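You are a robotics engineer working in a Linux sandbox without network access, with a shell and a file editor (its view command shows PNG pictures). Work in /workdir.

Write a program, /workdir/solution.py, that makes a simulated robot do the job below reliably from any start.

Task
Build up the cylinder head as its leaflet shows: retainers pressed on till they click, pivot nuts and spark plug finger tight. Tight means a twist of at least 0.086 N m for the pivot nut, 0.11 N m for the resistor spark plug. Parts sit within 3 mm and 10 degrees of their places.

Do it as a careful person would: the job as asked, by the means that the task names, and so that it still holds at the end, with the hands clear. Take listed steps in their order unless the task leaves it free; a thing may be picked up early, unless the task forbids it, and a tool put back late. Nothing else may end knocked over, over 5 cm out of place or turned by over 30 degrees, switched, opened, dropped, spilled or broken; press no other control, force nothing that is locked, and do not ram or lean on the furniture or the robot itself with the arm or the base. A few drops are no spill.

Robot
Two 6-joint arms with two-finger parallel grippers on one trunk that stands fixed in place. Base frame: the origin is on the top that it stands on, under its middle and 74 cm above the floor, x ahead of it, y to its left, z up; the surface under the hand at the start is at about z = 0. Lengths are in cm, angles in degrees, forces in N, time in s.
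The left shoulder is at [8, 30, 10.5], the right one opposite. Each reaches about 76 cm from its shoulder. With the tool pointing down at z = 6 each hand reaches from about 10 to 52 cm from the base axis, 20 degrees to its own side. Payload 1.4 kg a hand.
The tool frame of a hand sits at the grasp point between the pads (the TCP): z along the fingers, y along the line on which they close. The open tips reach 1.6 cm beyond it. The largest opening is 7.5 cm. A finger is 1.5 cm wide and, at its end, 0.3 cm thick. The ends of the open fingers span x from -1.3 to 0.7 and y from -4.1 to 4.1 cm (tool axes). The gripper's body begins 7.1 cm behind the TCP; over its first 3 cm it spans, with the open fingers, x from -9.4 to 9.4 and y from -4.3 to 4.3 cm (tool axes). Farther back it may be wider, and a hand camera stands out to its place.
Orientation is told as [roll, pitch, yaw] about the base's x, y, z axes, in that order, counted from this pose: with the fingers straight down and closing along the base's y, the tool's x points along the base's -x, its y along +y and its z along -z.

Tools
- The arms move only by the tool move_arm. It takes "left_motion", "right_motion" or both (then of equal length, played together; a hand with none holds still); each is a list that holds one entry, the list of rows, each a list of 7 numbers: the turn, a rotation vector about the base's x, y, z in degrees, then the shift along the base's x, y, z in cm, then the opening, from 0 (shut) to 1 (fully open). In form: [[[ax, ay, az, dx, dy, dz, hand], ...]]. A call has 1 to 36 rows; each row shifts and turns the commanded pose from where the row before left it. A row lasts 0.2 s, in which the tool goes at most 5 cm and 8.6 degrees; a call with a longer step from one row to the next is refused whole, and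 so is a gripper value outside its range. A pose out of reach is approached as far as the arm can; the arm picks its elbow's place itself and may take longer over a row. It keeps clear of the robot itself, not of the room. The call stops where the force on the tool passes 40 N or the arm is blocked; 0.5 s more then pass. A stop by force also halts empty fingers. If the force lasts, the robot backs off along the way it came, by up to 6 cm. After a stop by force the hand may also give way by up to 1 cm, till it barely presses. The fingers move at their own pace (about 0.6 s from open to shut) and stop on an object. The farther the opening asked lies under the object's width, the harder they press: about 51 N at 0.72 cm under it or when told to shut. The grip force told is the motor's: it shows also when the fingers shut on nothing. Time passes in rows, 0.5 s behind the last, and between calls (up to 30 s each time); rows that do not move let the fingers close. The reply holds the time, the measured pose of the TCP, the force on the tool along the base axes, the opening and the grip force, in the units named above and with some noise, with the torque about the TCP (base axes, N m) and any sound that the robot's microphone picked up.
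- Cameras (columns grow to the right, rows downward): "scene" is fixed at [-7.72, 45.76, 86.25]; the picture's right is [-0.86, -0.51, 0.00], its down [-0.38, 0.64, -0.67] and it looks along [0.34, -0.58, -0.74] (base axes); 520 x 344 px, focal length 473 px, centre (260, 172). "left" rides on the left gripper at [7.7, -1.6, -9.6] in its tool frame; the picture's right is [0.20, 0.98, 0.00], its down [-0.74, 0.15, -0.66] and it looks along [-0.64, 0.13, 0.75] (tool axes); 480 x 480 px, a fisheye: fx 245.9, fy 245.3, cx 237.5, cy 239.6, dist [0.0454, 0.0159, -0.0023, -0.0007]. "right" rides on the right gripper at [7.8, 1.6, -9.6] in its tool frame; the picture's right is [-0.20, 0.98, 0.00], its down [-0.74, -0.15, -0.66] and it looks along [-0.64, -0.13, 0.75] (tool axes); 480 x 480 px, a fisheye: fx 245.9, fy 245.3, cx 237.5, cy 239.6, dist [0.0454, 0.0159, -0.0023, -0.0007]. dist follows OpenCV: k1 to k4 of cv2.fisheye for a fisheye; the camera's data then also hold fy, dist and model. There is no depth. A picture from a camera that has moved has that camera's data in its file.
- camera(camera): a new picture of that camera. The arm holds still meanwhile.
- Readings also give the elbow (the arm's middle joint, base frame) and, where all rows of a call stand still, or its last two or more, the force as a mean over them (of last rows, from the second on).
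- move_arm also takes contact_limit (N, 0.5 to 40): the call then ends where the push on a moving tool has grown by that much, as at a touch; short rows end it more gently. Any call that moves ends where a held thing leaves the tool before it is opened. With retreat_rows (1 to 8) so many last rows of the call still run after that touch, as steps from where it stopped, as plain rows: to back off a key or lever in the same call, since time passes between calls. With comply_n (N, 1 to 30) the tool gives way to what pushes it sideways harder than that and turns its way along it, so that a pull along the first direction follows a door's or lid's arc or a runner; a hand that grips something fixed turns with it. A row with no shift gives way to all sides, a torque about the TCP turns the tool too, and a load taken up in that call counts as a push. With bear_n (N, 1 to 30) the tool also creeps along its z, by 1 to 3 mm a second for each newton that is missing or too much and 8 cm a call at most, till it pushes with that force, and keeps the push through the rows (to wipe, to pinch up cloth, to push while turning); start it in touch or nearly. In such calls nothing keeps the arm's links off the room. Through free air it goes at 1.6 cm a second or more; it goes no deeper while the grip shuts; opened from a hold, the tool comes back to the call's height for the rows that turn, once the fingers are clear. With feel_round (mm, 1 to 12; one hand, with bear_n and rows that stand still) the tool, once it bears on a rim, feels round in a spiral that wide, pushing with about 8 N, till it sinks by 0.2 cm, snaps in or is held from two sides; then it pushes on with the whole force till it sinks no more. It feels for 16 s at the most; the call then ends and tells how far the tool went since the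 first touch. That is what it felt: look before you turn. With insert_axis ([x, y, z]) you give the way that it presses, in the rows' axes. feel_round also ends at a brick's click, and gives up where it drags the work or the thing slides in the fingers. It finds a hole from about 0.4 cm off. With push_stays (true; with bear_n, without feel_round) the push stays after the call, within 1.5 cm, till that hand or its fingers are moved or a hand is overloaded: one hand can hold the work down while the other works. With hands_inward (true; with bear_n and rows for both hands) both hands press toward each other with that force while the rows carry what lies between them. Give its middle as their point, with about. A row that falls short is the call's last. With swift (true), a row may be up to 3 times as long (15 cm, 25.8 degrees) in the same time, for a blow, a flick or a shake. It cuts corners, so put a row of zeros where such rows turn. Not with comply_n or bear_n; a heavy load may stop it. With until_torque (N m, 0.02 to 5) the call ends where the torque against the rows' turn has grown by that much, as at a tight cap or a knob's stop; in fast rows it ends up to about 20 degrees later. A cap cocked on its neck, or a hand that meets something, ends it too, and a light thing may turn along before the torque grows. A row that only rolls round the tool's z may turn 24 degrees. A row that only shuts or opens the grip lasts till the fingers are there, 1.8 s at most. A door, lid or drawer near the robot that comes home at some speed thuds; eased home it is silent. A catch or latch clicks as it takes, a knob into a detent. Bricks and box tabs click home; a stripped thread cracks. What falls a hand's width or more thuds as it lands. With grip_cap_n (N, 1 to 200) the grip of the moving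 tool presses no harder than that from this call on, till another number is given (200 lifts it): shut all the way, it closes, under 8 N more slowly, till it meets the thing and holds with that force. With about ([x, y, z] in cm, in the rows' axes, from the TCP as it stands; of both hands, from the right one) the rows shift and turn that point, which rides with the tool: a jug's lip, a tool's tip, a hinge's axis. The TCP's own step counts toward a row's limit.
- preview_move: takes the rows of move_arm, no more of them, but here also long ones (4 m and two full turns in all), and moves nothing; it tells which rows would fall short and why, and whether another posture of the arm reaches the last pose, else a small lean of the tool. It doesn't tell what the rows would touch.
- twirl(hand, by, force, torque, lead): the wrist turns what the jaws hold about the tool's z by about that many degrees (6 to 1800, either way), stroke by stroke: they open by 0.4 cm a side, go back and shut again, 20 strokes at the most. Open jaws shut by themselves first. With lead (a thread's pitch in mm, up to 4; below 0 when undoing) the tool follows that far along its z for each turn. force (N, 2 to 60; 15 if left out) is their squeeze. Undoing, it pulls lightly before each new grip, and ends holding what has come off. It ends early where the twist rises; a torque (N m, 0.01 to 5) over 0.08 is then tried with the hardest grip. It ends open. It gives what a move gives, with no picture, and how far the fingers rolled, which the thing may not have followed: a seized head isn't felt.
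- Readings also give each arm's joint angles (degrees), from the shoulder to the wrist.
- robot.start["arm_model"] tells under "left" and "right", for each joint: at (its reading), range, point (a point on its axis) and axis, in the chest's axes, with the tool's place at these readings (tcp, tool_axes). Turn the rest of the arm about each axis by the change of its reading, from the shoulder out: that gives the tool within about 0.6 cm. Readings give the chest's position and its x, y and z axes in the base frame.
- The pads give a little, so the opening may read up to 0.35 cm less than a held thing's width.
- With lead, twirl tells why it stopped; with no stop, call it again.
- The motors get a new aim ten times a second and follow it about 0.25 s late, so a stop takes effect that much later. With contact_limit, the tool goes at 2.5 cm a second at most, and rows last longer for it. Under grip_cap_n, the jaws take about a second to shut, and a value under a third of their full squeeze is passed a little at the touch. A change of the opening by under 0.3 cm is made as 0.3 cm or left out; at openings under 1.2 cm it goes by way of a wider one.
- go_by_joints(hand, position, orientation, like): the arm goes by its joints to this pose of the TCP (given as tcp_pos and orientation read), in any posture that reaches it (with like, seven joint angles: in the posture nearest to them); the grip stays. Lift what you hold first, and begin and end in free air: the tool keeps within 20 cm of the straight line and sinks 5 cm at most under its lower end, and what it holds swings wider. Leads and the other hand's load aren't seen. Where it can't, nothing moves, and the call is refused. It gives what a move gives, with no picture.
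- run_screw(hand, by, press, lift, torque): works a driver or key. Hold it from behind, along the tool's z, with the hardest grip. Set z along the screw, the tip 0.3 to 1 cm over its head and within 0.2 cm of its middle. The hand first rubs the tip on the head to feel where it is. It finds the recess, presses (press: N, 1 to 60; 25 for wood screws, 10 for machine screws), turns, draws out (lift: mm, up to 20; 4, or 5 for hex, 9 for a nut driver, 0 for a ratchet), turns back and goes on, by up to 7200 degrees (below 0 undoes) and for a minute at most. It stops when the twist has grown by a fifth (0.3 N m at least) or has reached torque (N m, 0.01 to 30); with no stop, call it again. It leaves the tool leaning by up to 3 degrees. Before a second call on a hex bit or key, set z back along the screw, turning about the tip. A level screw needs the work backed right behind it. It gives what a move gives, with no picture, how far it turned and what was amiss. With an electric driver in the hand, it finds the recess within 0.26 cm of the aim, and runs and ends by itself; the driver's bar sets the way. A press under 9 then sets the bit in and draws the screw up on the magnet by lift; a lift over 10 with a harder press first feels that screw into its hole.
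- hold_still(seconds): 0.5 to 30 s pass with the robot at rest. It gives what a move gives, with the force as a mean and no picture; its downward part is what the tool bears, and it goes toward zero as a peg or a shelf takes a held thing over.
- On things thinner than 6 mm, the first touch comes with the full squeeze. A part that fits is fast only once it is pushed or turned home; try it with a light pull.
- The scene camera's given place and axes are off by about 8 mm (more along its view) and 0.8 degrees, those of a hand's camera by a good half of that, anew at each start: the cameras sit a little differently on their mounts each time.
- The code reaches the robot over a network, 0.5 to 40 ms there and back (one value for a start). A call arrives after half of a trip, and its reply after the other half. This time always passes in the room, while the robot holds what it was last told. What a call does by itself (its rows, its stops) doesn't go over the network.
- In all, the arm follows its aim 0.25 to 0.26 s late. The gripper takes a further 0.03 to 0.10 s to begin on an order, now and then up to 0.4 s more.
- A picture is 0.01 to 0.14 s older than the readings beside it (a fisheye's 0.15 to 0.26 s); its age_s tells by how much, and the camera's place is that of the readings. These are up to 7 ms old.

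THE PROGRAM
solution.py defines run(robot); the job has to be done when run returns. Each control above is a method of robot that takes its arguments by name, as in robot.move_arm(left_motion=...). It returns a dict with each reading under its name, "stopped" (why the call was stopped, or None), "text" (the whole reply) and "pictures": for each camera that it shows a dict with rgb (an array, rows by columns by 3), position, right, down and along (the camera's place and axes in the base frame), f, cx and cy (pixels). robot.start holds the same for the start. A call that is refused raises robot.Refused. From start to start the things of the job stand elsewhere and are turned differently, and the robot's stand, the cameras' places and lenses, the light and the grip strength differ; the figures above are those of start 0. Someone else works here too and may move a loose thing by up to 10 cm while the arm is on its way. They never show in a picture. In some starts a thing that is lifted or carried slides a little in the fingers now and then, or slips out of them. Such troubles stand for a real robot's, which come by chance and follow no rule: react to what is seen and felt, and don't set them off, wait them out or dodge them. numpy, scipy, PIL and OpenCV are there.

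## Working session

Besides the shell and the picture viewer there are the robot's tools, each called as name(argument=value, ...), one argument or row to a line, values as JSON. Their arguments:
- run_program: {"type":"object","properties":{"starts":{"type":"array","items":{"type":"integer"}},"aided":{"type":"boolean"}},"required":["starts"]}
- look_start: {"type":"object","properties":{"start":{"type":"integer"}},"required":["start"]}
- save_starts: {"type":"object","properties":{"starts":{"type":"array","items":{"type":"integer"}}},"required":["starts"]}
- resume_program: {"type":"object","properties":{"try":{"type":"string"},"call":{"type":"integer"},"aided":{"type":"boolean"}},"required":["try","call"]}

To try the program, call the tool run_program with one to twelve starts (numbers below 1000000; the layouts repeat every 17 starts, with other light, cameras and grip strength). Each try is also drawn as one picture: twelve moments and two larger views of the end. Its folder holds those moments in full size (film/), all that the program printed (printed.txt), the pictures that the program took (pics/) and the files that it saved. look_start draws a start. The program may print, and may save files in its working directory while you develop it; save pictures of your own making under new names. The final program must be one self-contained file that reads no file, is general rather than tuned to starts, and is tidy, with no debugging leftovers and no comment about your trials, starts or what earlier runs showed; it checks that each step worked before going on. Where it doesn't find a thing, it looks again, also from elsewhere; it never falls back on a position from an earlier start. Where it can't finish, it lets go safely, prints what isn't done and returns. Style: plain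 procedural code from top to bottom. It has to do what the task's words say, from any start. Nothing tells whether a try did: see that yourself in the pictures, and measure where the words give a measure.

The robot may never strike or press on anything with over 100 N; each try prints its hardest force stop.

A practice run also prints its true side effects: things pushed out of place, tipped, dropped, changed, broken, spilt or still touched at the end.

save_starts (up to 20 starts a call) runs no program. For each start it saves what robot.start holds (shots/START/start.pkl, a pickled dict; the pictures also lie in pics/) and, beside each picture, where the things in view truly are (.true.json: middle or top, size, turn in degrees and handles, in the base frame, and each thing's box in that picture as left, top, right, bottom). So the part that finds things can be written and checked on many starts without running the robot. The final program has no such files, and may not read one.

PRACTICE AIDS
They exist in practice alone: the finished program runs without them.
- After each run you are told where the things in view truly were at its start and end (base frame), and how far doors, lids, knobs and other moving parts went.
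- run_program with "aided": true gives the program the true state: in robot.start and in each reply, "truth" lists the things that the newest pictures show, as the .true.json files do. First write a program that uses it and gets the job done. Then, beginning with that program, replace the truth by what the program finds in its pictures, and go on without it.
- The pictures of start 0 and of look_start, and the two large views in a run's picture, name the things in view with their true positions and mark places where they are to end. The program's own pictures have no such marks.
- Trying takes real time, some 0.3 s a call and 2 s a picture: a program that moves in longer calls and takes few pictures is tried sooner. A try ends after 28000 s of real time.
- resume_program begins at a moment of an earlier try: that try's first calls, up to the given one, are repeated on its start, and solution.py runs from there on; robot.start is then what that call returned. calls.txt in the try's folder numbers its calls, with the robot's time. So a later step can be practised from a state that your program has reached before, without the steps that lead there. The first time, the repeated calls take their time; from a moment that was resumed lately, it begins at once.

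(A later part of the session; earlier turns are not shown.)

```bash
cd /workdir && cat src/e_find.py src/e_survey.py
```

```text
# ---------------------------------------------------------------- finding things

def onto_level(view, pixels, height):
    """Where the lines of sight through pixels meet a level."""
    camera = camera_of(view)
    rays = to_rays(view, pixels) @ camera[:3, :3].T
    return camera[:3, 3] + rays * ((height - camera[2, 3]) / np.minimum(rays[:, 2:], -1e-3))


def colours_on_table(view, skip=()):
    """Where a picture should show bare table, and how much lighter, redder and yellower than the wood each pixel is."""
    grid = np.stack(np.meshgrid(np.arange(1.5, 480, 4), np.arange(1.5, 480, 4)), axis=-1).reshape(-1, 2)
    places = onto_level(view, grid, 0.5)
    seen = carry(inv(camera_of(view)), places)
    bare = in_picture(view, grid) & (norm(seen, axis=1) < 60) & (places[:, 0] > -4) & (places[:, 0] < 66) & (abs(places[:, 1]) < 57)
    bare[bare] = unhidden(seen[bare], screens_in(view, skip, 0.5))
    bare = bare.reshape(120, 120)
    red, green, blue = cv2.split(np.log(cv2.GaussianBlur(view["image"], (0, 0), 0.8) + 8))
    colours = np.dstack([(red + green + blue) / 3, red - green, green - blue])
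    coarse = cv2.resize(colours, (120, 120), interpolation=cv2.INTER_AREA)
    wood = np.median(coarse[bare | ~bare.any()], axis=0)
    for _ in range(3):
        weights = (bare * np.exp(-0.5 * (((coarse - wood) / [0.5, 0.1, 0.08]) ** 2).sum(axis=2)) + 1e-6)[..., None]
        wood = cv2.GaussianBlur(coarse * weights, (0, 0), 8) / cv2.GaussianBlur(weights, (0, 0), 8)[..., None]
    return bare.repeat(4, axis=0).repeat(4, axis=1), colours - cv2.resize(wood, (480, 480))


def patches(mask, least):
    """The pixels of each connected patch in a mask, the largest first."""
    count, labels, stats, _ = cv2.connectedComponentsWithStats(mask.astype(np.uint8))
    return [np.argwhere(labels == k)[:, ::-1] for k in 1 + np.argsort(-stats[1:, 4]) if stats[k, 4] >= least]


def silhouette(view, form, pose):
    mask, pixels = np.zeros((480, 480), np.uint8), to_pixels(view, carry(pose, form["corners"]))
    for corners in np.split(pixels, form["splits"]):
        cv2.fillConvexPoly(mask, cv2.convexHull((corners * 16).round().astype(np.int32)), 1, cv2.LINE_8, 4)
    return mask > 0


def metal_in(colours, brass):
    """The pixels of brass, or those of steel."""
    light, red, yellow = cv2.split(colours)
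    glare = (light > 0.2) & (red < -0.1) & (yellow > red + 0.02)
    mask = (yellow > 0.13) | glare if brass else ((yellow < -0.11) & ~glare) | ((light < -0.9) & (yellow < 0.05))
    return cv2.morphologyEx(mask.astype(np.uint8), cv2.MORPH_CLOSE, np.ones((5, 5))) > 0


def trust_on_table(kind, pose):
    """A part on the table may shift and, unless it is round, turn."""
    turn = 0.1 if kind in ("spring", "retainer") and abs(pose[2, 2]) > 0.9 else 15
    return trust_in(at(*-carry(pose, [SHAPES[kind]["middle"]])[0]) @ pose, 2, 2, 0.005, 0.1, 0.1, turn)


def covering(view, form, pose, patch):
    """The pose, slid over the table, at which a shape covers a part of a patch best."""
    mask, drawn = np.zeros((480, 480), np.uint8), silhouette(view, form, pose).astype(np.uint8)
    mask[patch[:, 1], patch[:, 0]] = 1
    left, top, width, height = cv2.boundingRect(cv2.dilate(drawn, np.ones((7, 7))))
    if not width:
        return pose
    corner = cv2.minMaxLoc(cv2.matchTemplate(mask, drawn[top:top + height, left:left + width], cv2.TM_CCOEFF))[3]
    camera, middle = camera_of(view), carry(pose, [form["middle"]])
    pixel = to_pixels(view, middle)[0]
    before, after = onto_level(view, [pixel, pixel + corner - [left, top]], carry(camera, middle)[0, 2])
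    return inv(camera) @ at(*after - before) @ camera @ pose


def recognise(view, patch, metal, bare, brass, whole):
    """The part that explains a patch of metal best, as a whole or else in part: its merit, kind and pose."""
    camera, screens, found = camera_of(view), screens_in(view, loose_things()), [(0, None, None)]
    for kind, rest in [(kind, rest) for kind, part in PARTS.items() if part["brass"] == brass
                       for rest in part["rests"][:None if kind in JOB["fallen"] else kind != "rod"]]:
        form, trust = SHAPES[kind], trust_on_table(kind, rest)
        middle = carry(rest, [form["middle"]])[0]
        place = onto_level(view, [patch.mean(axis=0)], middle[2])[0]
        turns = ROUND[:1] if len(PARTS[kind]["turns"]) > 1 and abs(rest[2, 2]) > 0.9 else ROUND
        guesses = inv(camera) @ at(*place[:2]) @ rz(turns) @ at(*-middle[:2]) @ rest
        size = len(patch) / (silhouette(view, form, guesses[0]).sum() + 1)
        if 0.3 < size < 3 if whole else size > 1.25:
            guesses = guesses if whole else [covering(view, form, guess, patch) for guess in guesses]
            pose, score, _ = search(view, form, guesses, trust, screens, 6, count=4, gap=1.5)
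            drawn = silhouette(view, form, pose)
            around = cv2.dilate(drawn.astype(np.uint8), np.ones((11, 11))) > 0
            around[patch[:, 1], patch[:, 0]] |= whole
            overlap = (drawn & metal & bare).sum() / (((drawn | metal & around) & bare).sum() + 1)
            found.append(((score + overlap - 0.1 * (not whole)) * (shown_share(view, form, pose, screens) > 0.88), kind, camera @ pose))
    return max(found, key=lambda result: result[0])


def blueness_in(view):
    """How much bluer than the wood each pixel is."""
    red, _, blue = cv2.split(cv2.GaussianBlur(view["image"], (0, 0), 1) + 10)
    return (np.log(blue / red) - np.median(np.log(blue / red))) * (blue > 25)


def spot_head(view, level):
    """Seeks the head by the rim of its blue plate. Gives its pose in the camera's frame and that pose's weight, or None."""
    camera, form, blue = camera_of(view), SHAPES["head"], blueness_in(view) > level
    rim = rounded(-8.9, 4.8, 6.1, 0.3, 0.8)[[3, 10, 17, 24]]
    rim = np.linspace(rim, np.roll(rim, 1, axis=0), 12).reshape(-1, 3)
    blueness, guesses = cv2.GaussianBlur(blue.astype(np.float32), (0, 0), 2), []
    shifts = at(*np.mgrid[-11:11:0.7, -11:11:0.7].reshape(2, -1))
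    for patch in patches(blue, 150)[:2]:
        place = onto_level(view, [patch.mean(axis=0)], 0.8)[0]
        for yaw in range(0, 360, 10):
            poses = inv(camera) @ at(*place[:2]) @ shifts @ rz(yaw) @ at(2)
            near = rim[unhidden(carry(poses[len(poses) // 2], rim + [0, 0, 0.3]), [(form, poses[len(poses) // 2], -0.2)])]
            pixels = to_pixels(view, carry(poses, near).reshape(-1, 3)).reshape(len(poses), -1, 2)
            scores = cv2.remap(blueness, pixels.astype(np.float32), None, cv2.INTER_LINEAR).sum(axis=1)
            guesses.append((scores.max(), poses[scores.argmax()]))
    guesses = [guess for _, guess in sorted(guesses, key=lambda guess: -guess[0])[:20]]
    if not guesses:
        return None
    screens = screens_in(view, things_of("head"))
    pose, score, told = search(view, form, guesses, within(3, 3, 2, 3, 3, 10), screens, 12, (5, 3, 2, 1, 0.6), 12, 3)
    return (pose, told) if score > 0.55 and shown_share(view, form, pose, screens) > 0.7 else None


def spot_leaflet(view):
    """Seeks the leaflet round the largest white patches. Gives its pose in the camera's frame, or None."""
    white = (blueness_in(view) > 0.42) & (view["image"][..., 0] > np.median(view["image"][..., 0]))
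    white = cv2.morphologyEx(white.astype(np.uint8), cv2.MORPH_OPEN, np.ones((5, 5)))
    camera, form = camera_of(view), SHAPES["leaflet"]
    guesses = [inv(camera) @ at(*onto_level(view, [patch.mean(axis=0)], 12)[0, :2]) @ rz(yaw) @ at(x, y)
               for patch in patches(white, 2000)[:2] for yaw, x, y in product(range(-40, 41, 10), (-3, 2, 7), (-6, 0, 6))]
    if not guesses:
        return None
    screens = screens_in(view, things_of("leaflet"))
    pose, score, _ = search(view, form, guesses, within(9, 9, 2, 2, 2, 10), screens, 30, (8, 5, 3, 2, 1, 0.6), 10, 4)
    return pose if score > 0.65 and shown_share(view, form, pose, screens) > 0.6 else None


def spot_stand(view):
    """Seeks the stand for the rods round each dark patch that may be its spare hole. Gives its score and pose."""
    (bare, colours), camera, screens = colours_on_table(view), camera_of(view), screens_in(view)
    form, guesses = SHAPES["stand"], []
    for patch in patches(bare & (colours[..., 0] < -0.45) & (colours[..., 2] > -0.1), 25)[:8]:
        place = onto_level(view, [patch.mean(axis=0)], 2.6)[0]
        if 0.6 < len(patch) * (norm(place - camera[:3, 3]) / view["f"]) ** 2 < 2.5:
            guesses += list(inv(camera) @ at(*place[:2]) @ rz(np.arange(0, 360, 6)) @ at(0, 6.6))
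    guesses = [guess for guess in guesses if shown_share(view, form, guess, screens) > 0.8]
    if not guesses:
        return 0.0, None
    pose, score, _ = search(view, form, guesses, within(1, 1, 0.02, 0.1, 0.1, 5), screens, 1.5)
    return score, camera @ pose


def see_in_stand(view, rod, reach):
    """Corrects the poses of the stand and of a rod in it. Gives the share of the rod's edges that were found."""
    camera, stand = camera_of(view), things_of("stand")[0]
    pose, score, _ = search(view, stand["shape"], [inv(camera) @ stand["pose"]], trust_on_table("stand", stand["pose"]),
                            screens_in(view, [stand]), reach)
    if score > 0.4:
        for thing in [stand, *[thing for thing in THINGS if "hole" in thing]][::-1]:
            thing["pose"] = camera @ pose @ inv(stand["pose"]) @ thing["pose"]
    upright = inv(camera) @ stand["pose"] @ at(0, rod["hole"], 0.4)
    pose, score, _ = search(view, rod["shape"], [upright], within(0.03, 0.03, 0.005, 1.5, 1.5, 0.1), screens_in(view, [rod]), 0,
                            (8, 5, 3, 2, 1, 0.6))
    rod["pose"] = camera @ pose
    return score


def sharpness(view, points):
    """How well a view shows each point on the table, from 0 (hidden or far) to 1."""
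    camera = camera_of(view)
    seen = carry(inv(camera), points)
    distance = norm(seen, axis=1)
    merit = ((42 - distance) / 18).clip(0, 1) * (((camera[2, 3] - points[:, 2]) / distance - 0.5) / 0.25).clip(0, 1)
    merit *= in_picture(view, (to_pixels(view, seen) - 240) * 1.12 + 240)
    merit[merit > 0] *= unhidden(seen[merit > 0], screens_in(view, loose_things(), 1.0))
    return merit


def note_part(merit, kind, pose):
    """Lists a part that was seen, unless a likelier one is listed in its place."""
    middle = carry(pose, [SHAPES[kind]["middle"]])
    rivals = [thing for thing in loose_things() if norm((middle_of(thing) - middle[0])[:2]) < 1.9
              or distances_to(SHAPES[kind], carry(inv(pose), [middle_of(thing)]))[0] < 0
              or distances_to(thing["shape"], carry(inv(place_of(thing)), middle))[0] < 0]
    if all(merit > thing["merit"] for thing in rivals):
        THINGS[:] = things_but(rivals)
        add_thing(kind, pose=pose, merit=merit, tried=[])


def scan(view):
    """Brings the list of loose parts up to date by a view. Gives the places of all the metal that it shows."""
    (bare, colours), camera, places = colours_on_table(view, loose_things()), camera_of(view), [np.full(3, 999.0)]
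    for brass in (True, False):
        metal = metal_in(colours, brass)
        queue = patches(metal & bare, 12)
        for patch in queue:
            place = onto_level(view, [patch.mean(axis=0)], 0.8)[0]
            distance = norm(place - camera[:3, 3])
            if not 0.6 < len(patch) * (distance / view["f"]) ** 2 < 60:
                continue
            places.append(place)
            for whole in (True, False) if distance < 34 and camera[2, 3] - 0.8 > 0.65 * distance else ():
                merit, kind, pose = recognise(view, patch, metal, bare, brass, whole)
                if merit > 1.3:
                    note_part(merit, kind, pose)
                    drawn = cv2.dilate(silhouette(view, SHAPES[kind], inv(camera) @ pose).astype(np.uint8), np.ones((7, 7)))
                    left = patch[drawn[patch[:, 1], patch[:, 0]] == 0]
                    queue += [left] * (0.2 < len(left) / len(patch) < 0.9)
                    break
    for thing in loose_things():
        middle = middle_of(thing) * [1, 1, 0] + [0, 0, 0.8]
        if norm(places - middle, axis=1).min() > 3.5 and sharpness(view, middle[None])[0] > 0.4:
            forget(thing)
    for y in set(ROD_HOLES) - {thing.get("hole") for thing in THINGS} if "rod" in JOB["fallen"] else ():
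        rod = add_thing("rod", pose=things_of("stand")[0]["pose"] @ at(0, y, 0.4), hole=y, tried=[])
        in_sight = shown_share(view, rod["shape"], inv(camera) @ rod["pose"], screens_in(view, [rod])) > 0.65
        if not (in_sight and norm(middle_of(rod) - camera[:3, 3]) < 30 and see_in_stand(view, rod, 8) > 0.6):
            forget(rod)
    return places


# ---------------------------------------------------------------- looking round

def begin(robot):
    """Sets up the arms, with nothing known yet of their errors or of the room, and lifts them clear of it."""
    spreads = np.r_[np.tile([2.5] * 6 + [1.2] * 3 + [0.8] * 3 + [0.2] * 3 + [0.4] * 3, 2), 30, 30, 30]
    JOB.update(robot=robot, reply=robot.start, state=np.zeros(39), known=within(*spreads), floor=13, clicks=0, lost=[],
               fallen=set(), random=np.random.default_rng(0))
    THINGS.clear()
    add_thing("mast", pose=at())
    for hand in HANDS:
        learn_arm(hand, robot.start)
        add_thing("shoulder", pose=at(*ARM[hand]["base"]))
    for hand in HANDS:
        ARM[hand]["mount"] = find_mount(view_of(hand, robot.start["pictures"][hand]))
    for hand in HANDS:
        take_command(hand)
        slide(hand, at(z=7) @ tool_now(hand) @ ry(-12))
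        park(hand)


def viewpoints(hand, target, nearest, farthest, count, leans=(-30, 40)):
    """Joints of postures from which the hand's camera has a point in free sight below the fingers."""
    uniform = JOB["random"].uniform
    turns = downward(uniform(-180, 180, count), uniform(*leans, count)) @ rx(uniform(-30, 30, count))
    rays = (turns @ ry(uniform(-27, -3, count)) @ rx(uniform(-18, 18, count)))[:, :3, 2]
    eyes = target - rays * uniform(nearest, farthest, (count, 1))
    joints = joints_for(hand, at(*eyes.T) @ turns @ at(*-MOUNT[hand][:3, 3]))
    joints = joints[leeway(hand, joints) > 4]
    return joints[height_at(hand, joints, FULL_OPENING) > max(JOB["floor"] + 1, 6)]


def view_from(hand, joints):
    """What a view from a posture would hold, but for its picture."""
    return dict(view_of(hand, JOB["robot"].start["pictures"][hand]), joints=joints, width=FULL_OPENING)


def outlooks(hand):
    """Poses from which to look about: high up, and once the head is known, aimed at it."""
    for bearing, lean in ((30, 25), (25, 55), (55, 25), (5, 25), (45, 45), (0, 50), (75, 25), (-25, 25), (40, 35), (15, 35), (60, 40)):
        yield at(*ARM[hand]["base"]) @ rz(-bearing if hand == "left" else bearing) @ at(26, 0, 20 + lean / 5) @ downward(0, lean)
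    if things_of("head"):
        postures = viewpoints(hand, carry(head_pose(), [[-2, 0, 4]])[0], 28, 34, 1000)
        yield from true_pose(hand, postures[height_at(hand, postures, FULL_OPENING) > 19][:8])


def look_out(hand):
    """Looks about till it sees the head and the leaflet. Gives the head's fit, and the view of the leaflet with its pose in it."""
    head = leaflet = None
    for pose in outlooks(hand):
        if (head is None or leaflet is None) and travel(hand, pose, FULL_OPENING):
            view = look(hand)
            if head is None and (head := spot_head(view, 0.85) or spot_head(view, 0.65) or spot_head(view, 0.5)):
                seen = camera_of(view) @ head[0]
                if not things_of("head"):
                    JOB["state"][36:] = *seen[:2, 3], to_step(seen)[5]
                    add_thing("head", on_head=at())
                learn_from(view, *head)
            if leaflet is None and (pose := spot_leaflet(view)) is not None:
                leaflet = view, pose
    return head, leaflet


def calibrate_arm(hand, count=7):
    """Looks at the head from postures that differ as much as they can. Gives the views that showed it."""
    room, postures = room_for(hand), viewpoints(hand, carry(head_pose(), [[-2, 0, DECK]])[0], 15, 30, 4000)
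    chosen, views, apart = [], [], norm(postures - joints_now(hand), axis=1)
    while len(chosen) < count and apart.max(initial=0) > 0:
        posture = postures[apart.argmax()]
        apart[apart.argmax()] = 0
        if gap_at(hand, posture, room, FULL_OPENING) > 2.9:
            chosen.append(posture)
            apart = np.minimum(apart, norm(postures - posture, axis=1))
    while chosen:
        posture = chosen.pop(np.argmin(norm(chosen - joints_now(hand), axis=1)))
        if travel(hand, true_pose(hand, posture), FULL_OPENING):
            view = look(hand)
            if see_head(view, (45,) if len(views) < 3 else (15, 45), learn=True):
                views.append(view)
    return views


def place_leaflet(view, pose, margin):
    """Notes the leaflet as seen in a view, nearer by a margin."""
    seen = camera_of(view) @ pose @ at(-9.6)
    THINGS[:] = things_but(things_of("leaflet"))
    add_thing("leaflet", pose=at(*seen[:2, 3]) @ rz(to_step(seen)[5]) @ at(9.6 - margin))


def find_head():
    """Finds the head and the leaflet and calibrates both arms. Gives the views taken, or None."""
    views = {}
    for hand in HANDS * 2:
        if hand in views:
            continue
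        head, leaflet = look_out(hand)
        if leaflet:
            place_leaflet(*leaflet, 3)
        own = calibrate_arm(hand) if head else []
        if 0 < len(own) < 5:
            own += calibrate_arm(hand)
        if len(own) >= 5:
            views[hand] = own
            if leaflet:
                place_leaflet(*leaflet, 0.3)
        park(hand)
    return sum(views.values(), []) if len(views) == 2 else None


def table_spots():
    """Points all over the part of the table that the hands reach."""
    spots = np.array([(x, y, 0.7) for x in np.arange(-2, 62, 1.5) for y in np.arange(-54, 55, 1.5)])
    free = np.min([norm(spots[:, :2] - ARM[hand]["base"], axis=1) for hand in HANDS], axis=0) < 56
    for thing in things_but(loose_things()):
        free &= distances_to(thing["shape"], carry(inv(place_of(thing)), spots)) > 0.8
    return spots[free]


def next_view(spots, interest):
    """Takes a picture of as many interesting spots as can be seen at once. Gives the views taken."""
    offers, rooms = [], {hand: room_for(hand, drops=()) for hand in HANDS}
    for target in spots[JOB["random"].choice(len(spots), 8, p=interest / interest.sum())]:
        for hand in HANDS:
            for posture in viewpoints(hand, target, max(JOB["floor"] + 10, 18), 32, 400)[:8]:
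                offers.append((sharpness(view_from(hand, posture), spots) ** 2 @ interest, hand, posture))
    for _, hand, posture in sorted(offers, key=lambda offer: -offer[0]):
        if gap_at(hand, posture, rooms[hand], FULL_OPENING) > 2.5:
            park(other_than(hand))
            if travel(hand, true_pose(hand, posture), FULL_OPENING):
                return [look(hand)]
    return []


def find_stand(views):
    """Finds the stand with its rods, in the views or in further ones that are added to them."""
    spots, found, new = table_spots(), [], list(views)
    interest = np.exp(-norm(spots - head_pose()[:3, 3], axis=1) / 15)
    for _ in range(25):
        for view in new:
            found.append(spot_stand(view))
            interest *= 0.3 ** sharpness(view, spots)
        score, pose = max(found, key=lambda result: result[0])
        if score > 0.7:
            add_thing("stand", pose=pose)
            for y in ROD_HOLES:
                add_thing("rod", pose=pose @ at(0, y, 0.4), hole=y, tried=[])
            JOB["floor"] = 3
            return True
        new = next_view(spots, interest)
        views += new
    return False


def survey(kinds, near, views=()):
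    """Looks over the table, beginning near a point, till all parts of these kinds are accounted for."""
    spots, metal = table_spots(), []
    seen, likely = np.zeros(len(spots)), np.exp(-norm(spots[:, :2] - near[:2], axis=1) / 12)
    for _ in range(45):
        for view in views:
            seen += sharpness(view, spots)
            metal += scan(view)
        sure = [thing for thing in loose_things()
                if thing["merit"] > 1.5 or seen[norm(spots - middle_of(thing), axis=1).argmin()] > 1 + 15 * (1.52 - thing["merit"])]
        doubtful = things_but(sure + things_but(loose_things()))
        if all(len([thing for thing in things_but(doubtful) if thing["kind"] == kind]) >= len(PARTS[kind]["places"]) for kind in kinds):
            break
        known = cKDTree(np.concatenate([carry(thing["pose"], thing["shape"]["dots"]) for thing in sure] + [[[999, 0, 0]]]))
        hints = [place for place in metal if known.query(place)[0] > 1.8] + [middle_of(thing) for thing in doubtful] + [[999, 0, 0]]
        views = next_view(spots, (likely + 5 * (cKDTree(hints).query(spots)[0] < 1.6)) * 0.25 ** seen)
```

```bash
cd /workdir && cat src/c_see.py; cat dv.py
```

```text
# ---------------------------------------------------------------- fitting shapes to the hand cameras' pictures

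def to_pixels(view, points):
    radius = np.hypot(points[:, 0], points[:, 1]) + 1e-12
    angle = np.arctan2(radius, points[:, 2]).clip(0, 1.9)
    bent = angle * np.polyval([*view["dist"][::-1], 1], angle ** 2)
    return points[:, :2] * (bent / radius)[:, None] * [view["f"], view["fy"]] + [view["cx"], view["cy"]]


def to_rays(view, pixels):
    flat = (np.asarray(pixels, float) - [view["cx"], view["cy"]]) / [view["f"], view["fy"]]
    angle = bent = norm(flat, axis=1)
    for _ in range(8):
        angle = bent / np.polyval([*view["dist"][::-1], 1], angle ** 2)
    return np.c_[unit(flat) * np.sin(angle)[:, None], np.cos(angle)]


def in_picture(view, pixels):
    return (pixels > 4).all(axis=1) & (pixels < 475).all(axis=1) & (norm(pixels - [view["cx"], view["cy"]], axis=1) < 272)


def crossed(form, eye, points, grow=-0.02, far=1.0):
    """Which of a shape's solids lie on the line of sight to each point."""
    near = form["planes"][:, :3] @ eye + form["planes"][:, 3] - grow
    fall = near - (points @ form["planes"][:, :3].T + form["planes"][:, 3] - grow)
    cut = near / np.where(abs(fall) < 1e-9, 1e-9, fall)
    enter = np.maximum.reduceat(np.where(fall > 0, cut, np.where(near > 0, np.inf, 0)), form["firsts"], axis=1)
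    leave = np.minimum.reduceat(np.where(fall < 0, cut, far), form["firsts"], axis=1)
    return enter < np.minimum(leave, far)


def unhidden(points, screens):
    """Which points (camera's frame) no screen hides. A screen is a shape, its pose and a margin."""
    free, rays = np.ones(len(points), bool), unit(points)
    for form, pose, margin in screens:
        back, middle = inv(pose), carry(pose, [form["middle"]])[0]
        near = free & (norm(middle - rays * (rays @ middle).clip(0)[:, None], axis=1) < form["radius"] + 2 * abs(margin))
        if near.any():
            free[near] = ~crossed(form, back[:3, 3], carry(back, points[near]), margin).any(axis=1)
    return free


def edge_points(view, form, pose, screens, gap):
    """Points along the edges that a shape shows at a pose in the camera's frame, gap pixels apart."""
    eye, (first, last) = inv(pose)[:3, 3], form["ends"].swapaxes(0, 1)
    facing = np.einsum("ekj,ej->ek", form["normals"], eye - first) > 0
    outline = facing[:, 0] != facing[:, 1]
    looks = np.where(outline, form["looks"][:, 0], np.where(facing[:, 0], form["looks"][:, 1], UNSEEN))
    edges = np.flatnonzero(looks)
    lengths = norm(to_pixels(view, carry(pose, first[edges])) - to_pixels(view, carry(pose, last[edges])), axis=1) / gap
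    marks = np.r_[0, np.cumsum(lengths)]
    along = np.arange(0.5, marks[-1])
    which = np.searchsorted(marks, along) - 1
    edges = edges[which]
    points = first[edges] + ((along - marks[which]) / lengths[which])[:, None] * (last - first)[edges]
    pixels = to_pixels(view, carry(pose, points))
    keep = in_picture(view, pixels) & unhidden(carry(pose, points), [(form, pose, -0.02), *screens])
    edges, points, pixels = edges[keep], points[keep], pixels[keep]
    ways = unit(last - first)[edges]
    normals = unit(to_pixels(view, carry(pose, points + 0.01 * ways)) - pixels)[:, ::-1] * [-1, 1]
    outward = np.where(form["owners"][edges, None] < 0, np.cross(ways, form["normals"][edges, 0]), form["normals"][edges].sum(axis=1))
    normals *= np.sign(((to_pixels(view, carry(pose, points + 0.01 * outward)) - pixels) * normals).sum(axis=1) + 1e-12)[:, None]
    behind = crossed(form, eye, carry(inv(pose), to_rays(view, pixels + 0.8 * normals)), 0, 1e3)
    keep = ~((behind & (form["outlines"] == looks[edges, None])).any(axis=1) & outline[edges] & (looks[edges] != ANY))
    return dict(points=points[keep], pixels=pixels[keep], normals=normals[keep], looks=looks[edges][keep])


def edge_strength(view, edge, reach):
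    """How much the picture resembles each point's edge, every half pixel along its normal."""
    steps = np.arange(-reach - 1, reach + 1.01, 0.5)
    colour = 0
    for side in (-1, 0, 1):
        spots = (edge["pixels"] + side * edge["normals"][:, ::-1] * [1, -1])[:, None] + steps[:, None] * edge["normals"][:, None]
        colour = colour + cv2.remap(view["image"], spots.astype(np.float32), None, cv2.INTER_LINEAR, borderMode=cv2.BORDER_REPLICATE) / 3
    rise, level = colour[:, 3:-1] - colour[:, 1:-3], (colour[:, 4:] + colour[:, :-4]) / 2 + 15
    lighter = rise.mean(axis=2) / level.mean(axis=2)
    bluer = rise[..., 2] / level[..., 2] - rise[..., 0] / level[..., 0]
    looks = edge["looks"][:, None]
    dark, grey = lighter.clip(0), 2 * (-bluer).clip(0)
    strengths = {DARK: dark, GREY: grey, STEEL: np.hypot(0.6 * dark, grey), BRASS: np.hypot(2 * bluer.clip(0), 0.5 * lighter),
                 PALE: np.hypot((-rise[..., 2] / level[..., 2]).clip(0), grey)}
    return steps[2:-2], np.select([looks == look for look in strengths], list(strengths.values()), np.hypot(lighter, 2 * bluer))


def edge_peaks(steps, strength):
    before, middle, after = strength[:, :-2], strength[:, 1:-1], strength[:, 2:]
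    peak = (middle > before) & (middle >= after) & (middle > 0.035)
    places = steps[1:-1] + 0.25 * (before - after) / np.where(peak, before - 2 * middle + after, -1)
    weights = np.where(peak, middle ** 2 / (middle ** 2 + 0.01), 0)
    best = np.argsort(-weights, axis=1)[:, :6]
    return np.take_along_axis(places, best, axis=1), np.take_along_axis(weights, best, axis=1)


def nearest_peak(places, weights, expected, blur):
    share = weights * np.exp(-0.5 * ((places - expected[:, None]) / blur) ** 2)
    total = share.sum(axis=1)
    return (share * places).sum(axis=1) / (total + 1e-9), total / (total + 0.15)


def edge_slopes(view, pose, edge):
    """How the points move along their normals as the shape shifts and turns in its own frame."""
    seen = carry(pose, edge["points"])
    slopes = np.stack([((to_pixels(view, seen + 1e-3 * pose[:3, k]) - edge["pixels"]) * edge["normals"]).sum(axis=1)
                       for k in range(3)], axis=1) * 1e3
    return np.c_[slopes, np.radians(np.cross(edge["points"], slopes))]


def fit(view, form, pose, trust, screens=(), blurs=(4, 2, 1, 0.6), prior=None, gap=2.0, others=()):
    """Draws a shape (posed in the camera's frame) onto the picture's edges; trust weighs the prior pose.

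    Others are further views, each with this camera's pose in its own frame and with its screens. Gives
    the pose, the share of its edges that were found, and the weight of what the pictures tell.
    """
    prior = pose if prior is None else prior
    for blur in blurs:
        found = []
        for picture, link, hiders in [(view, np.eye(4), screens), *others]:
            edge = edge_points(picture, form, link @ pose, hiders, gap)
            if len(edge["pixels"]) >= 8:
                found.append((*edge_peaks(*edge_strength(picture, edge, np.ceil(3 * blur + 1))), edge_slopes(picture, link @ pose, edge)))
        if not found:
            return pose, 0.0, np.zeros((6, 6))
        *peaks, slopes = map(np.concatenate, zip(*found))
        home, step = to_step(inv(pose) @ prior), np.zeros(6)
        for _ in range(10):
            places, weights = nearest_peak(*peaks, slopes @ step, blur)
            weighted = slopes.T * weights / (4 * blur ** 2)
            step = np.linalg.solve(weighted @ slopes + trust, weighted @ places + trust @ home)
        pose = pose @ from_step(step)
    return pose, nearest_peak(*peaks, slopes @ step, 0.6)[1].mean(), weighted @ slopes


def evidence(views, form, pose):
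    """How much the views, as fit takes them, speak for a pose: hidden edges count as if they were found by chance."""
    total = 0
    for weight, (view, link, screens) in zip((1,) if len(views) == 1 else (0.67, 1.33), views):
        edge = edge_points(view, form, link @ pose, [], 1.5)
        shown = unhidden(carry(link @ pose, edge["points"]), screens)
        if shown.sum() >= 8:
            found = nearest_peak(*edge_peaks(*edge_strength(view, edge, 3)), np.zeros(len(shown)), 0.6)[1]
            total += weight * (shown * (found - 0.55)).mean()
    return total


def shift_scores(view, edge, shifts):
    """How well the picture bears out the edges as they shift along their normals, for each row of shifts."""
    steps, strength = edge_strength(view, edge, int(abs(shifts).max()) + 2)
    strength = cv2.GaussianBlur((strength ** 2 / (strength ** 2 + 0.01)).astype(np.float32), (9, 1), 3)
    return strength[np.arange(len(strength)), ((shifts - steps[0]) * 2).round().astype(int)].mean(axis=1)


def best_shifts(view, form, pose, screens, reach, count):
    """The scores and poses to which sliding the shape across the picture, by up to reach pixels, fits it best."""
    edge = edge_points(view, form, pose, screens, 3)
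    if len(edge["pixels"]) < 8:
        return []
    grid = np.arange(-reach, reach + 0.1, 1.5)
    shifts = np.stack(np.meshgrid(grid, grid), axis=-1).reshape(-1, 2)
    scores, middle, found = shift_scores(view, edge, shifts @ edge["normals"].T), edge["pixels"].mean(axis=0), []
    for _ in range(count):
        shift = shifts[scores.argmax()]
        turn = np.degrees(np.cross(*to_rays(view, [middle, middle + shift])))
        found.append((scores.max(), from_step(np.r_[0, 0, 0, turn]) @ pose))
        scores[norm(shifts - shift, axis=1) < 6] = 0
    return found


def search(view, form, guesses, trust, screens, reach, blurs=(3, 2, 1, 0.6), count=3, gap=2.0):
    """The best fit of a shape within reach pixels of any of the guesses, as fit gives it."""
    starts = [(score, start, guess) for guess in guesses
              for score, start in (best_shifts(view, form, guess, screens, reach, count) if reach else [(0, guess)])]
    fits = [fit(view, form, start, trust, screens, blurs, guess, gap)
            for _, start, guess in sorted(starts, key=lambda start: -start[0])[:count]]
    return max(fits, key=lambda result: result[1], default=(guesses[0], 0.0, np.zeros((6, 6))))


def within(*spreads):
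    """The trust in a pose that may be off by so much along and about its own axes."""
    return np.diag(np.array(spreads, float) ** -2.0)


def trust_in(pose, *spreads):
    """The trust in a pose whose spreads are told along and about the axes of the frame that it is given in."""
    change = np.kron(np.eye(2), pose[:3, :3])
    change[:3, 3:] = np.radians(np.cross(pose[:3, 3], pose[:3, :3].T).T)
    return change.T @ within(*spreads) @ change


def view_of(hand, picture):
    other = other_than(hand)
    return dict(picture, hand=hand, image=picture["rgb"].astype(np.float32), joints=joints_now(hand), width=width_now(hand),
                other_joints=joints_now(other), other_width=width_now(other))


def look(hand):
    return view_of(hand, JOB["robot"].camera(camera=hand)["pictures"][hand])


def camera_of(view, state=None):
    return true_pose(view["hand"], view["joints"], state) @ ARM[view["hand"]]["mount"]


def find_mount(view):
    """Where the camera sits on its gripper, from a picture of the open fingers."""
    guess = inv(MOUNT[view["hand"]])
    trust = trust_in(guess, 0.4, 0.4, 0.4, 0.3, 0.3, 0.3)
    return inv(fit(view, hand_shape(round(view["width"], 1)), guess, trust, blurs=(10, 7, 4, 2, 1, 0.6))[0])


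def add_thing(kind, **facts):
    THINGS.append(dict(facts, kind=kind, shape=SHAPES[kind]))
    return THINGS[-1]


def things_of(kind):
    return [thing for thing in THINGS if thing["kind"] == kind]


def things_but(skip):
    return [thing for thing in THINGS if not any(thing is skipped for skipped in skip)]


def loose_things():
    return [thing for thing in THINGS if "merit" in thing and "on_head" not in thing]


def forget(thing):
    THINGS[:] = things_but([thing])


def middle_of(thing):
    return carry(place_of(thing), [thing["shape"]["middle"]])[0]


def place_of(thing):
    """A thing's pose in the room, or in the hand that holds it."""
    for hand in HANDS:
        if ARM[hand]["held"] is thing:
            return tool_now(hand) @ thing["in_hand"]
    return head_pose() @ thing["on_head"] if "on_head" in thing else thing["pose"]


def link_poses(hand, joints):
    shoulder = at(*ARM[hand]["base"]) @ rz(joints[0]) @ at(ARM[hand]["shoulder"][0], 0, ARM[hand]["shoulder"][1]) @ ry(joints[1])
    return shoulder, shoulder @ at(z=ARM[hand]["links"][0]) @ ry(joints[2])


def screens_in(view, skip=(), margin=0.1):
    """All that may hide something in a view."""
    hand, other, back = view["hand"], other_than(view["hand"]), inv(camera_of(view))
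    links = (*link_poses(other, view["other_joints"]), link_poses(hand, view["joints"])[0])
    return [(hand_shape(round(view["width"], 1)), inv(ARM[hand]["mount"]), 0.15 + margin / 4),
            (hand_shape(round(view["other_width"], 1)), back @ true_pose(other, view["other_joints"]), 0.1 + 1.5 * margin),
            *[(SHAPES["link"], back @ pose, margin) for pose in links],
            *[(thing["shape"], back @ place_of(thing), margin) for thing in things_but(skip)]]


def shown_share(view, form, pose, screens):
    """How much of a shape is in the picture and unhidden."""
    points = carry(pose, form["dots"])
    return (in_picture(view, to_pixels(view, points)) & unhidden(points, screens)).mean()


def learn_from(view, pose, told):
    """Calibrates the arm by the head's pose in its camera's frame."""
    weight = inv(inv(told + 1e-6 * np.eye(6)) + inv(within(0.08, 0.08, 0.08, 0.25, 0.25, 0.2)))
    calibrate(lambda state: to_step(inv(pose) @ inv(camera_of(view, state)) @ head_pose(state)), weight)


def see_head(view, reaches=(4, 12), learn=False):
    """Notes where the head is by this arm's reckoning, seeking it within so many pixels. False if the view doesn't show it."""
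    screens, guess, fits = screens_in(view, things_of("head")), inv(camera_of(view)) @ head_pose(), []
    for reach in reaches:
        if all(score < 0.6 for _, score, _ in fits):
            trust, blurs = trust_in(at(z=-10), *[0.035 * reach] * 3, *[0.12 * reach] * 3), (5, 3, 2, 1, 0.6)[2 * (reach < 10):]
            fits.append(search(view, SHAPES["head"], [guess], trust, screens, reach, blurs, gap=3))
    pose, score, told = max(fits, key=lambda result: result[1])
    if score > 0.55 and learn:
        learn_from(view, pose, told)
    ARM[view["hand"]]["head"] = camera_of(view) @ (pose if score > 0.45 else guess)
    return score > 0.55
"""development harness: traces core.run"""
import sys,pickle,time,copy,os,json,traceback
sys.path.insert(0,'/workdir')
import numpy as np, core
from core import *
np.set_printoptions(precision=2,suppress=True,linewidth=200)
NAMES={'push rod guide':'guide','valve spring':'spring','push rod':'rod','rocker arm':'rocker','spring retainer':'retainer','pivot nut':'nut','resistor spark plug':'plug','cylinder head leaflet':'leaflet'}
LOG=dict(views=[],calls=0,truth=None,stack=[],replies=[],infit=0)
def say(*a): print(f"[{LOG['calls']}]"+' '*len(LOG['stack']),*a)
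class Spy:
    def __init__(s,robot,start=None): s.robot=robot; s.start=start or robot.start; s.Refused=robot.Refused; LOG['truth']=robot.start.get('truth')
    def __getattr__(s,n):
        def f(**k):
            try: r=getattr(s.robot,n)(**k)
            except s.Refused as e: say('REFUSED',n,e); raise
            LOG['calls']+=1
            if r.get('truth'): LOG['truth']=r['truth']
            LOG['replies'].append((LOG['calls'],n,'/'.join(LOG['stack']),{a:b for a,b in r.items() if a not in('pictures','truth','arm_model')},{h:ARM[h].get('command') for h in ARM}))
            if n!='camera':
                odd=[l for l in r['text'].split('\n') if l and not l.startswith(('left_','right_','chest','time_s','left joints','right joints','stops so'))]
                if odd: say('!',n,'/'.join(LOG['stack']),odd)
            return r
        return f
_view_of=core.view_of
def view_of2(hand,picture):
    v=_view_of(hand,picture)
    if 'view_from' not in LOG['stack']:
        v.update(tag='/'.join(LOG['stack'][-2:]),call=LOG['calls'],truth=LOG['truth'],state=JOB['state'].copy(),mount=ARM[hand].get('mount'),fits=[],
             things=[{k:x for k,x in t.items() if k!='shape'} for t in THINGS],heads={h:ARM[h].get('head') for h in ARM},held={h:next((i for i,t in enumerate(THINGS) if t is ARM[h]['held']),None) for h in ARM},
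             reply={a:b for a,b in JOB['reply'].items() if a.startswith(HANDS)}); LOG['views'].append(v)
        for old in LOG['views'][:-40]:
            if 'rgb' in old and old['call']>LOG.get('keep',1e9): old.pop('rgb'); old.pop('image')
    return v
core.view_of=view_of2
def kind_of(form): return next((k for k,s in SHAPES.items() if s is form),'coil' if len(form['firsts'])>60 else 'hand')
def wrap_fit(name):
    f=getattr(core,name)
    def g(view,form,*a,**k):
        LOG['infit']+=1
        try: r=f(view,form,*a,**k)
        finally: LOG['infit']-=1
        if not LOG['infit'] and 'fits' in view:
            if 'see_in_hand' not in LOG['stack']: view['fits'].append((kind_of(form),r[0],r[1])); LOG['score_'+('head' if form is SHAPES['head'] else 'part')]=r[1]
        return r
    setattr(core,name,g)
wrap_fit('fit'); wrap_fit('search')
def short(x):
    if isinstance(x,dict): return x.get('kind') or x.get('hand') or '{}'
    if isinstance(x,np.ndarray): return str(x[:3,3]) if x.shape==(4,4) else str(x) if x.size<7 else f'<{x.shape}>'
    if isinstance(x,(float,np.floating)): return f'{x:.2f}'
    if isinstance(x,(tuple,list)): return '('+','.join(map(short,x))+')' if len(x)<6 else f'<{len(x)}>'
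    return str(x)
def trace(name,after=None,enter=False):
    if not hasattr(core,name): return
    f=getattr(core,name)
    def g(*a,**k):
        if enter: say(name,*map(short,a),'...')
        LOG['stack'].append(name); t=time.process_time()
        try: r=f(*a,**k)
        finally: LOG['stack'].pop()
        t=time.process_time()-t
        x=after(r,*a) if after else ''
        if x is not None: say(name,*([] if enter else map(short,a)),'->',short(r),x,f'({t:.0f}s)' if t>2 else '')
        return r
    setattr(core,name,g)
quiet=lambda *a:None
def status(h):
    r=JOB['reply']; return f"F {r[h+'_force']} w {r[h+'_grip_width']}"
def tr(kind,near=None):
    T=[t for t in LOG['truth'] or [] if NAMES.get(t['name'])==kind]
    if near is not None and T: T=[min(T,key=lambda t:norm(np.array(t['centre'])-near))]
    return ' '.join(f"T{t['centre']} y{t['yaw']} t{t['tilt']} z{t['foot_top_z']}" for t in T)
def trt(thing): return tr(thing['kind'],middle_of(thing))
def listing(*a): return '\n'+'\n'.join(f"      {t['kind']} {middle_of(t)} {t.get('merit',0):.2f} {trt(t)}" for t in loose_things())
def descr_move(r,thing,place):
    if r[1] is None: return ''
    g=r[2]; z=(thing['pose']@g['reaching'])[:3,2]
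    return f"at {middle_of(thing)} lean {np.degrees(np.arccos(-z[2])):.0f} skew {g['skew']} w {g['width']}"
def loc(r,h,*a):
    t=ARM[h]['held']; return f"tilt {r[:2,2]*57.3} s {LOG.get('score_head',0):.2f} {LOG.get('score_part',0):.2f} ih {to_step(at(z=-1)@t['in_hand']@inv(at(z=-1)@t['taken']))[[0,1,2,4]]} {status(h)} {trt(t)}"
for n in ('view_from','align','settle','wiggle','reach_for','next_view','let_go','park','calibrate_arm','look_out','scan'): trace(n,quiet)
def in_hand(r,view,others=()):
    a=ARM[view['hand']]; pose=inv(a['mount'])@a['held']['in_hand']; LOG['score_part']=r
    for v,link,_ in [(view,np.eye(4),0),*others]: v['fits'].append((a['held']['kind'],link@pose,r))
trace('see_in_hand',in_hand)
trace('travel',lambda r,*a:None if r else 'NO WAY')
trace('see_head',lambda r,*a:None if r else f"score {LOG['score_head']:.2f}")
trace('see_on_table',lambda r,v,t,*a:f"{max(f[2] for f in v['fits'][-12:] if f[0]!='stand'):.2f} {middle_of(t)}"+('' if r else ' '+trt(t)))
trace('find_head',lambda r:f"{JOB['state'][36:]} {[t['pose'][:2,3] for t in things_of('leaflet')]} {tr('leaflet')}")
trace('find_stand',lambda r,*a:f"{[t['pose'][:2,3] for t in things_of('rod')]} {tr('rod')}")
trace('see_seated',lambda r,h,t,*a:trt(t)); trace('rise',lambda *a:None)
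trace('survey',listing); trace('choose_move',descr_move); trace('locate',loc)
trace('pick',lambda r,h,t,*a:status(h)+' '+trt(t)); trace('feel_table',lambda r,h,*a:f"{carry(tool_now(h),hand_shape(round(width_now(h),1))['corners'])[:,2].min():.2f}")
for n in ('set_down','empty_hand','make_room','watch','press','choose_turn','tighten','insert','pass_gates','seated','choose_clearing','screw'): trace(n)
def ckpt(name):
    J={k:v for k,v in JOB.items() if k not in('robot','reply')}
    pickle.dump((J,ARM,THINGS,LOG['calls'],{k:v for k,v in JOB['robot'].start.items()}),open(f'ck{name}.pkl','wb'))
STEPS=[(kind,place) for kind,part in PARTS.items() for place in part['places']]
_fit_part=core.fit_part
def fit_part2(kind,place,*a):
    n=STEPS.index((kind,place)); ckpt(n); LOG.setdefault('keep',LOG['calls']); print(f"=== step {n} {kind} {place} call {LOG['calls']} t {JOB['reply']['time_s']} cpu {time.process_time():.0f}")
    if n>=LOG.get('stop',99): raise StopIteration
    return _fit_part(kind,place,*a)
core.fit_part=fit_part2
def save():
    pickle.dump(dict(pics=[{k:x for k,x in v.items() if k not in('image','rgb')} for v in LOG['views']],arm={h:{k:x for k,x in ARM[h].items() if k!='held'} for h in ARM},state=JOB.get('state'),replies=LOG['replies']),open('data.pkl','wb'))
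def guarded(f):
    out=sys.stdout; sys.stdout=open('log.txt','w',buffering=1)
    try: f()
    except StopIteration: pass
    except Exception: print(traceback.format_exc())
    finally: save(); print('END calls',LOG['calls'],'pics',len(LOG['views']),'t',JOB['reply']['time_s'],'cpu',round(time.process_time())); sys.stdout=out; print(*[l for l in open('log.txt') if l.startswith(('Not done','END','FAILED'))],sep='')
def run(robot): guarded(lambda:core.run(Spy(robot)))
def restore(robot,run,n):
    J,A,T,c,start=pickle.load(open(f'/workdir/runs/{run}/ck{n}.pkl','rb')); JOB.update(J,robot=Spy(robot,start),reply=robot.start); ARM.update(A); THINGS[:]=T; LOG['calls']=c
    for t in THINGS: t['shape']=SHAPES[t['kind']]
def resume(robot,run,n,stop=99):
    restore(robot,run,n); LOG['stop']=stop
    def go():
        for s in STEPS[n:]:
            if not core.fit_part(*s): print('FAILED',s); break
        for h in HANDS: core.empty_hand(h); core.park(h)
    guarded(go)
def true_part(t):
    k=NAMES[t['name']]; x,y,z=t['centre']; yaw=t['yaw']
    if k=='guide': return at(x,y)@rz(yaw+90)@at(-1)
    if k=='rocker': return at(x,y)@rz(yaw+90)@at(.2)
    if k=='nut': return at(x,y,.75)@rz(yaw-90)@ry(90)@at(z=-1.15)
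    if k=='plug': return at(x,y,.97)@rz(yaw-90)@ry(90)@at(z=-3.65)
    if k=='rod': return at(x,y,.4)
    if k=='leaflet': return at(x,y)@rz(yaw+90)
    return at(x,y)
class Fake:
    def __init__(s,start): s.start=start
def offline(start):
    """set up the state from a saved start, with a perfect calibration"""
    d=pickle.load(open(f'/workdir/shots/{start}/start.pkl','rb'))
    T=json.load(open(f'/workdir/shots/{start}/pics/000_scene.true.json'))['things']
    JOB.update(reply=d,robot=Fake(d),state=np.zeros(39),floor=3,lost=[],fallen=set(),random=np.random.default_rng(0)); THINGS.clear(); add_thing('mast',pose=at())
    for h in HANDS: learn_arm(h,d); ARM[h]['mount']=MOUNT[h]; add_thing('shoulder',pose=at(*ARM[h]['base']))
    rods=np.mean([t['centre'] for t in T if t['name']=='push rod'],axis=0)
    JOB['state'][36:38]=rods[:2]-[4.1,-17.9]
    add_thing('head',on_head=at()); add_thing('stand',pose=at(*rods[:2]))
    for t in T:
        k=NAMES[t['name']]; add_thing(k,pose=true_part(t),tried=[],**({} if k=='leaflet' else dict(hole=0) if k=='rod' else dict(merit=2)))
def load(run):
    JOB.setdefault('fallen',set())
    D=pickle.load(open(f'/workdir/runs/{run}/data.pkl','rb')); ARM.update(D['arm']); JOB['state']=D['state']
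    for h in ARM: ARM[h]['held']=None
    files=sorted((f for f in os.listdir(f'/workdir/runs/{run}/pics') if f.endswith('png') and not f.startswith('000')),key=lambda f:int(f.split('_')[0]))
    for p,f in zip([p for p in D['pics'] if p['call']][::-1],files[::-1]): p['file']=f
    return D
def enter(run,v):
    """the state in which a view was taken"""
    v['rgb']=cv2.imread(f"/workdir/runs/{run}/pics/{v['file']}")[:,:,::-1].copy(); v['image']=v['rgb'].astype(np.float32)
    JOB.update(state=v['state'].copy(),reply=v['reply']); THINGS[:]=[dict(t,shape=SHAPES[t['kind']]) for t in v['things']]
    for h in ARM: ARM[h]['head']=v['heads'].get(h); ARM[h]['held']=None if v['held'].get(h) is None else THINGS[v['held'][h]]
    return v
```

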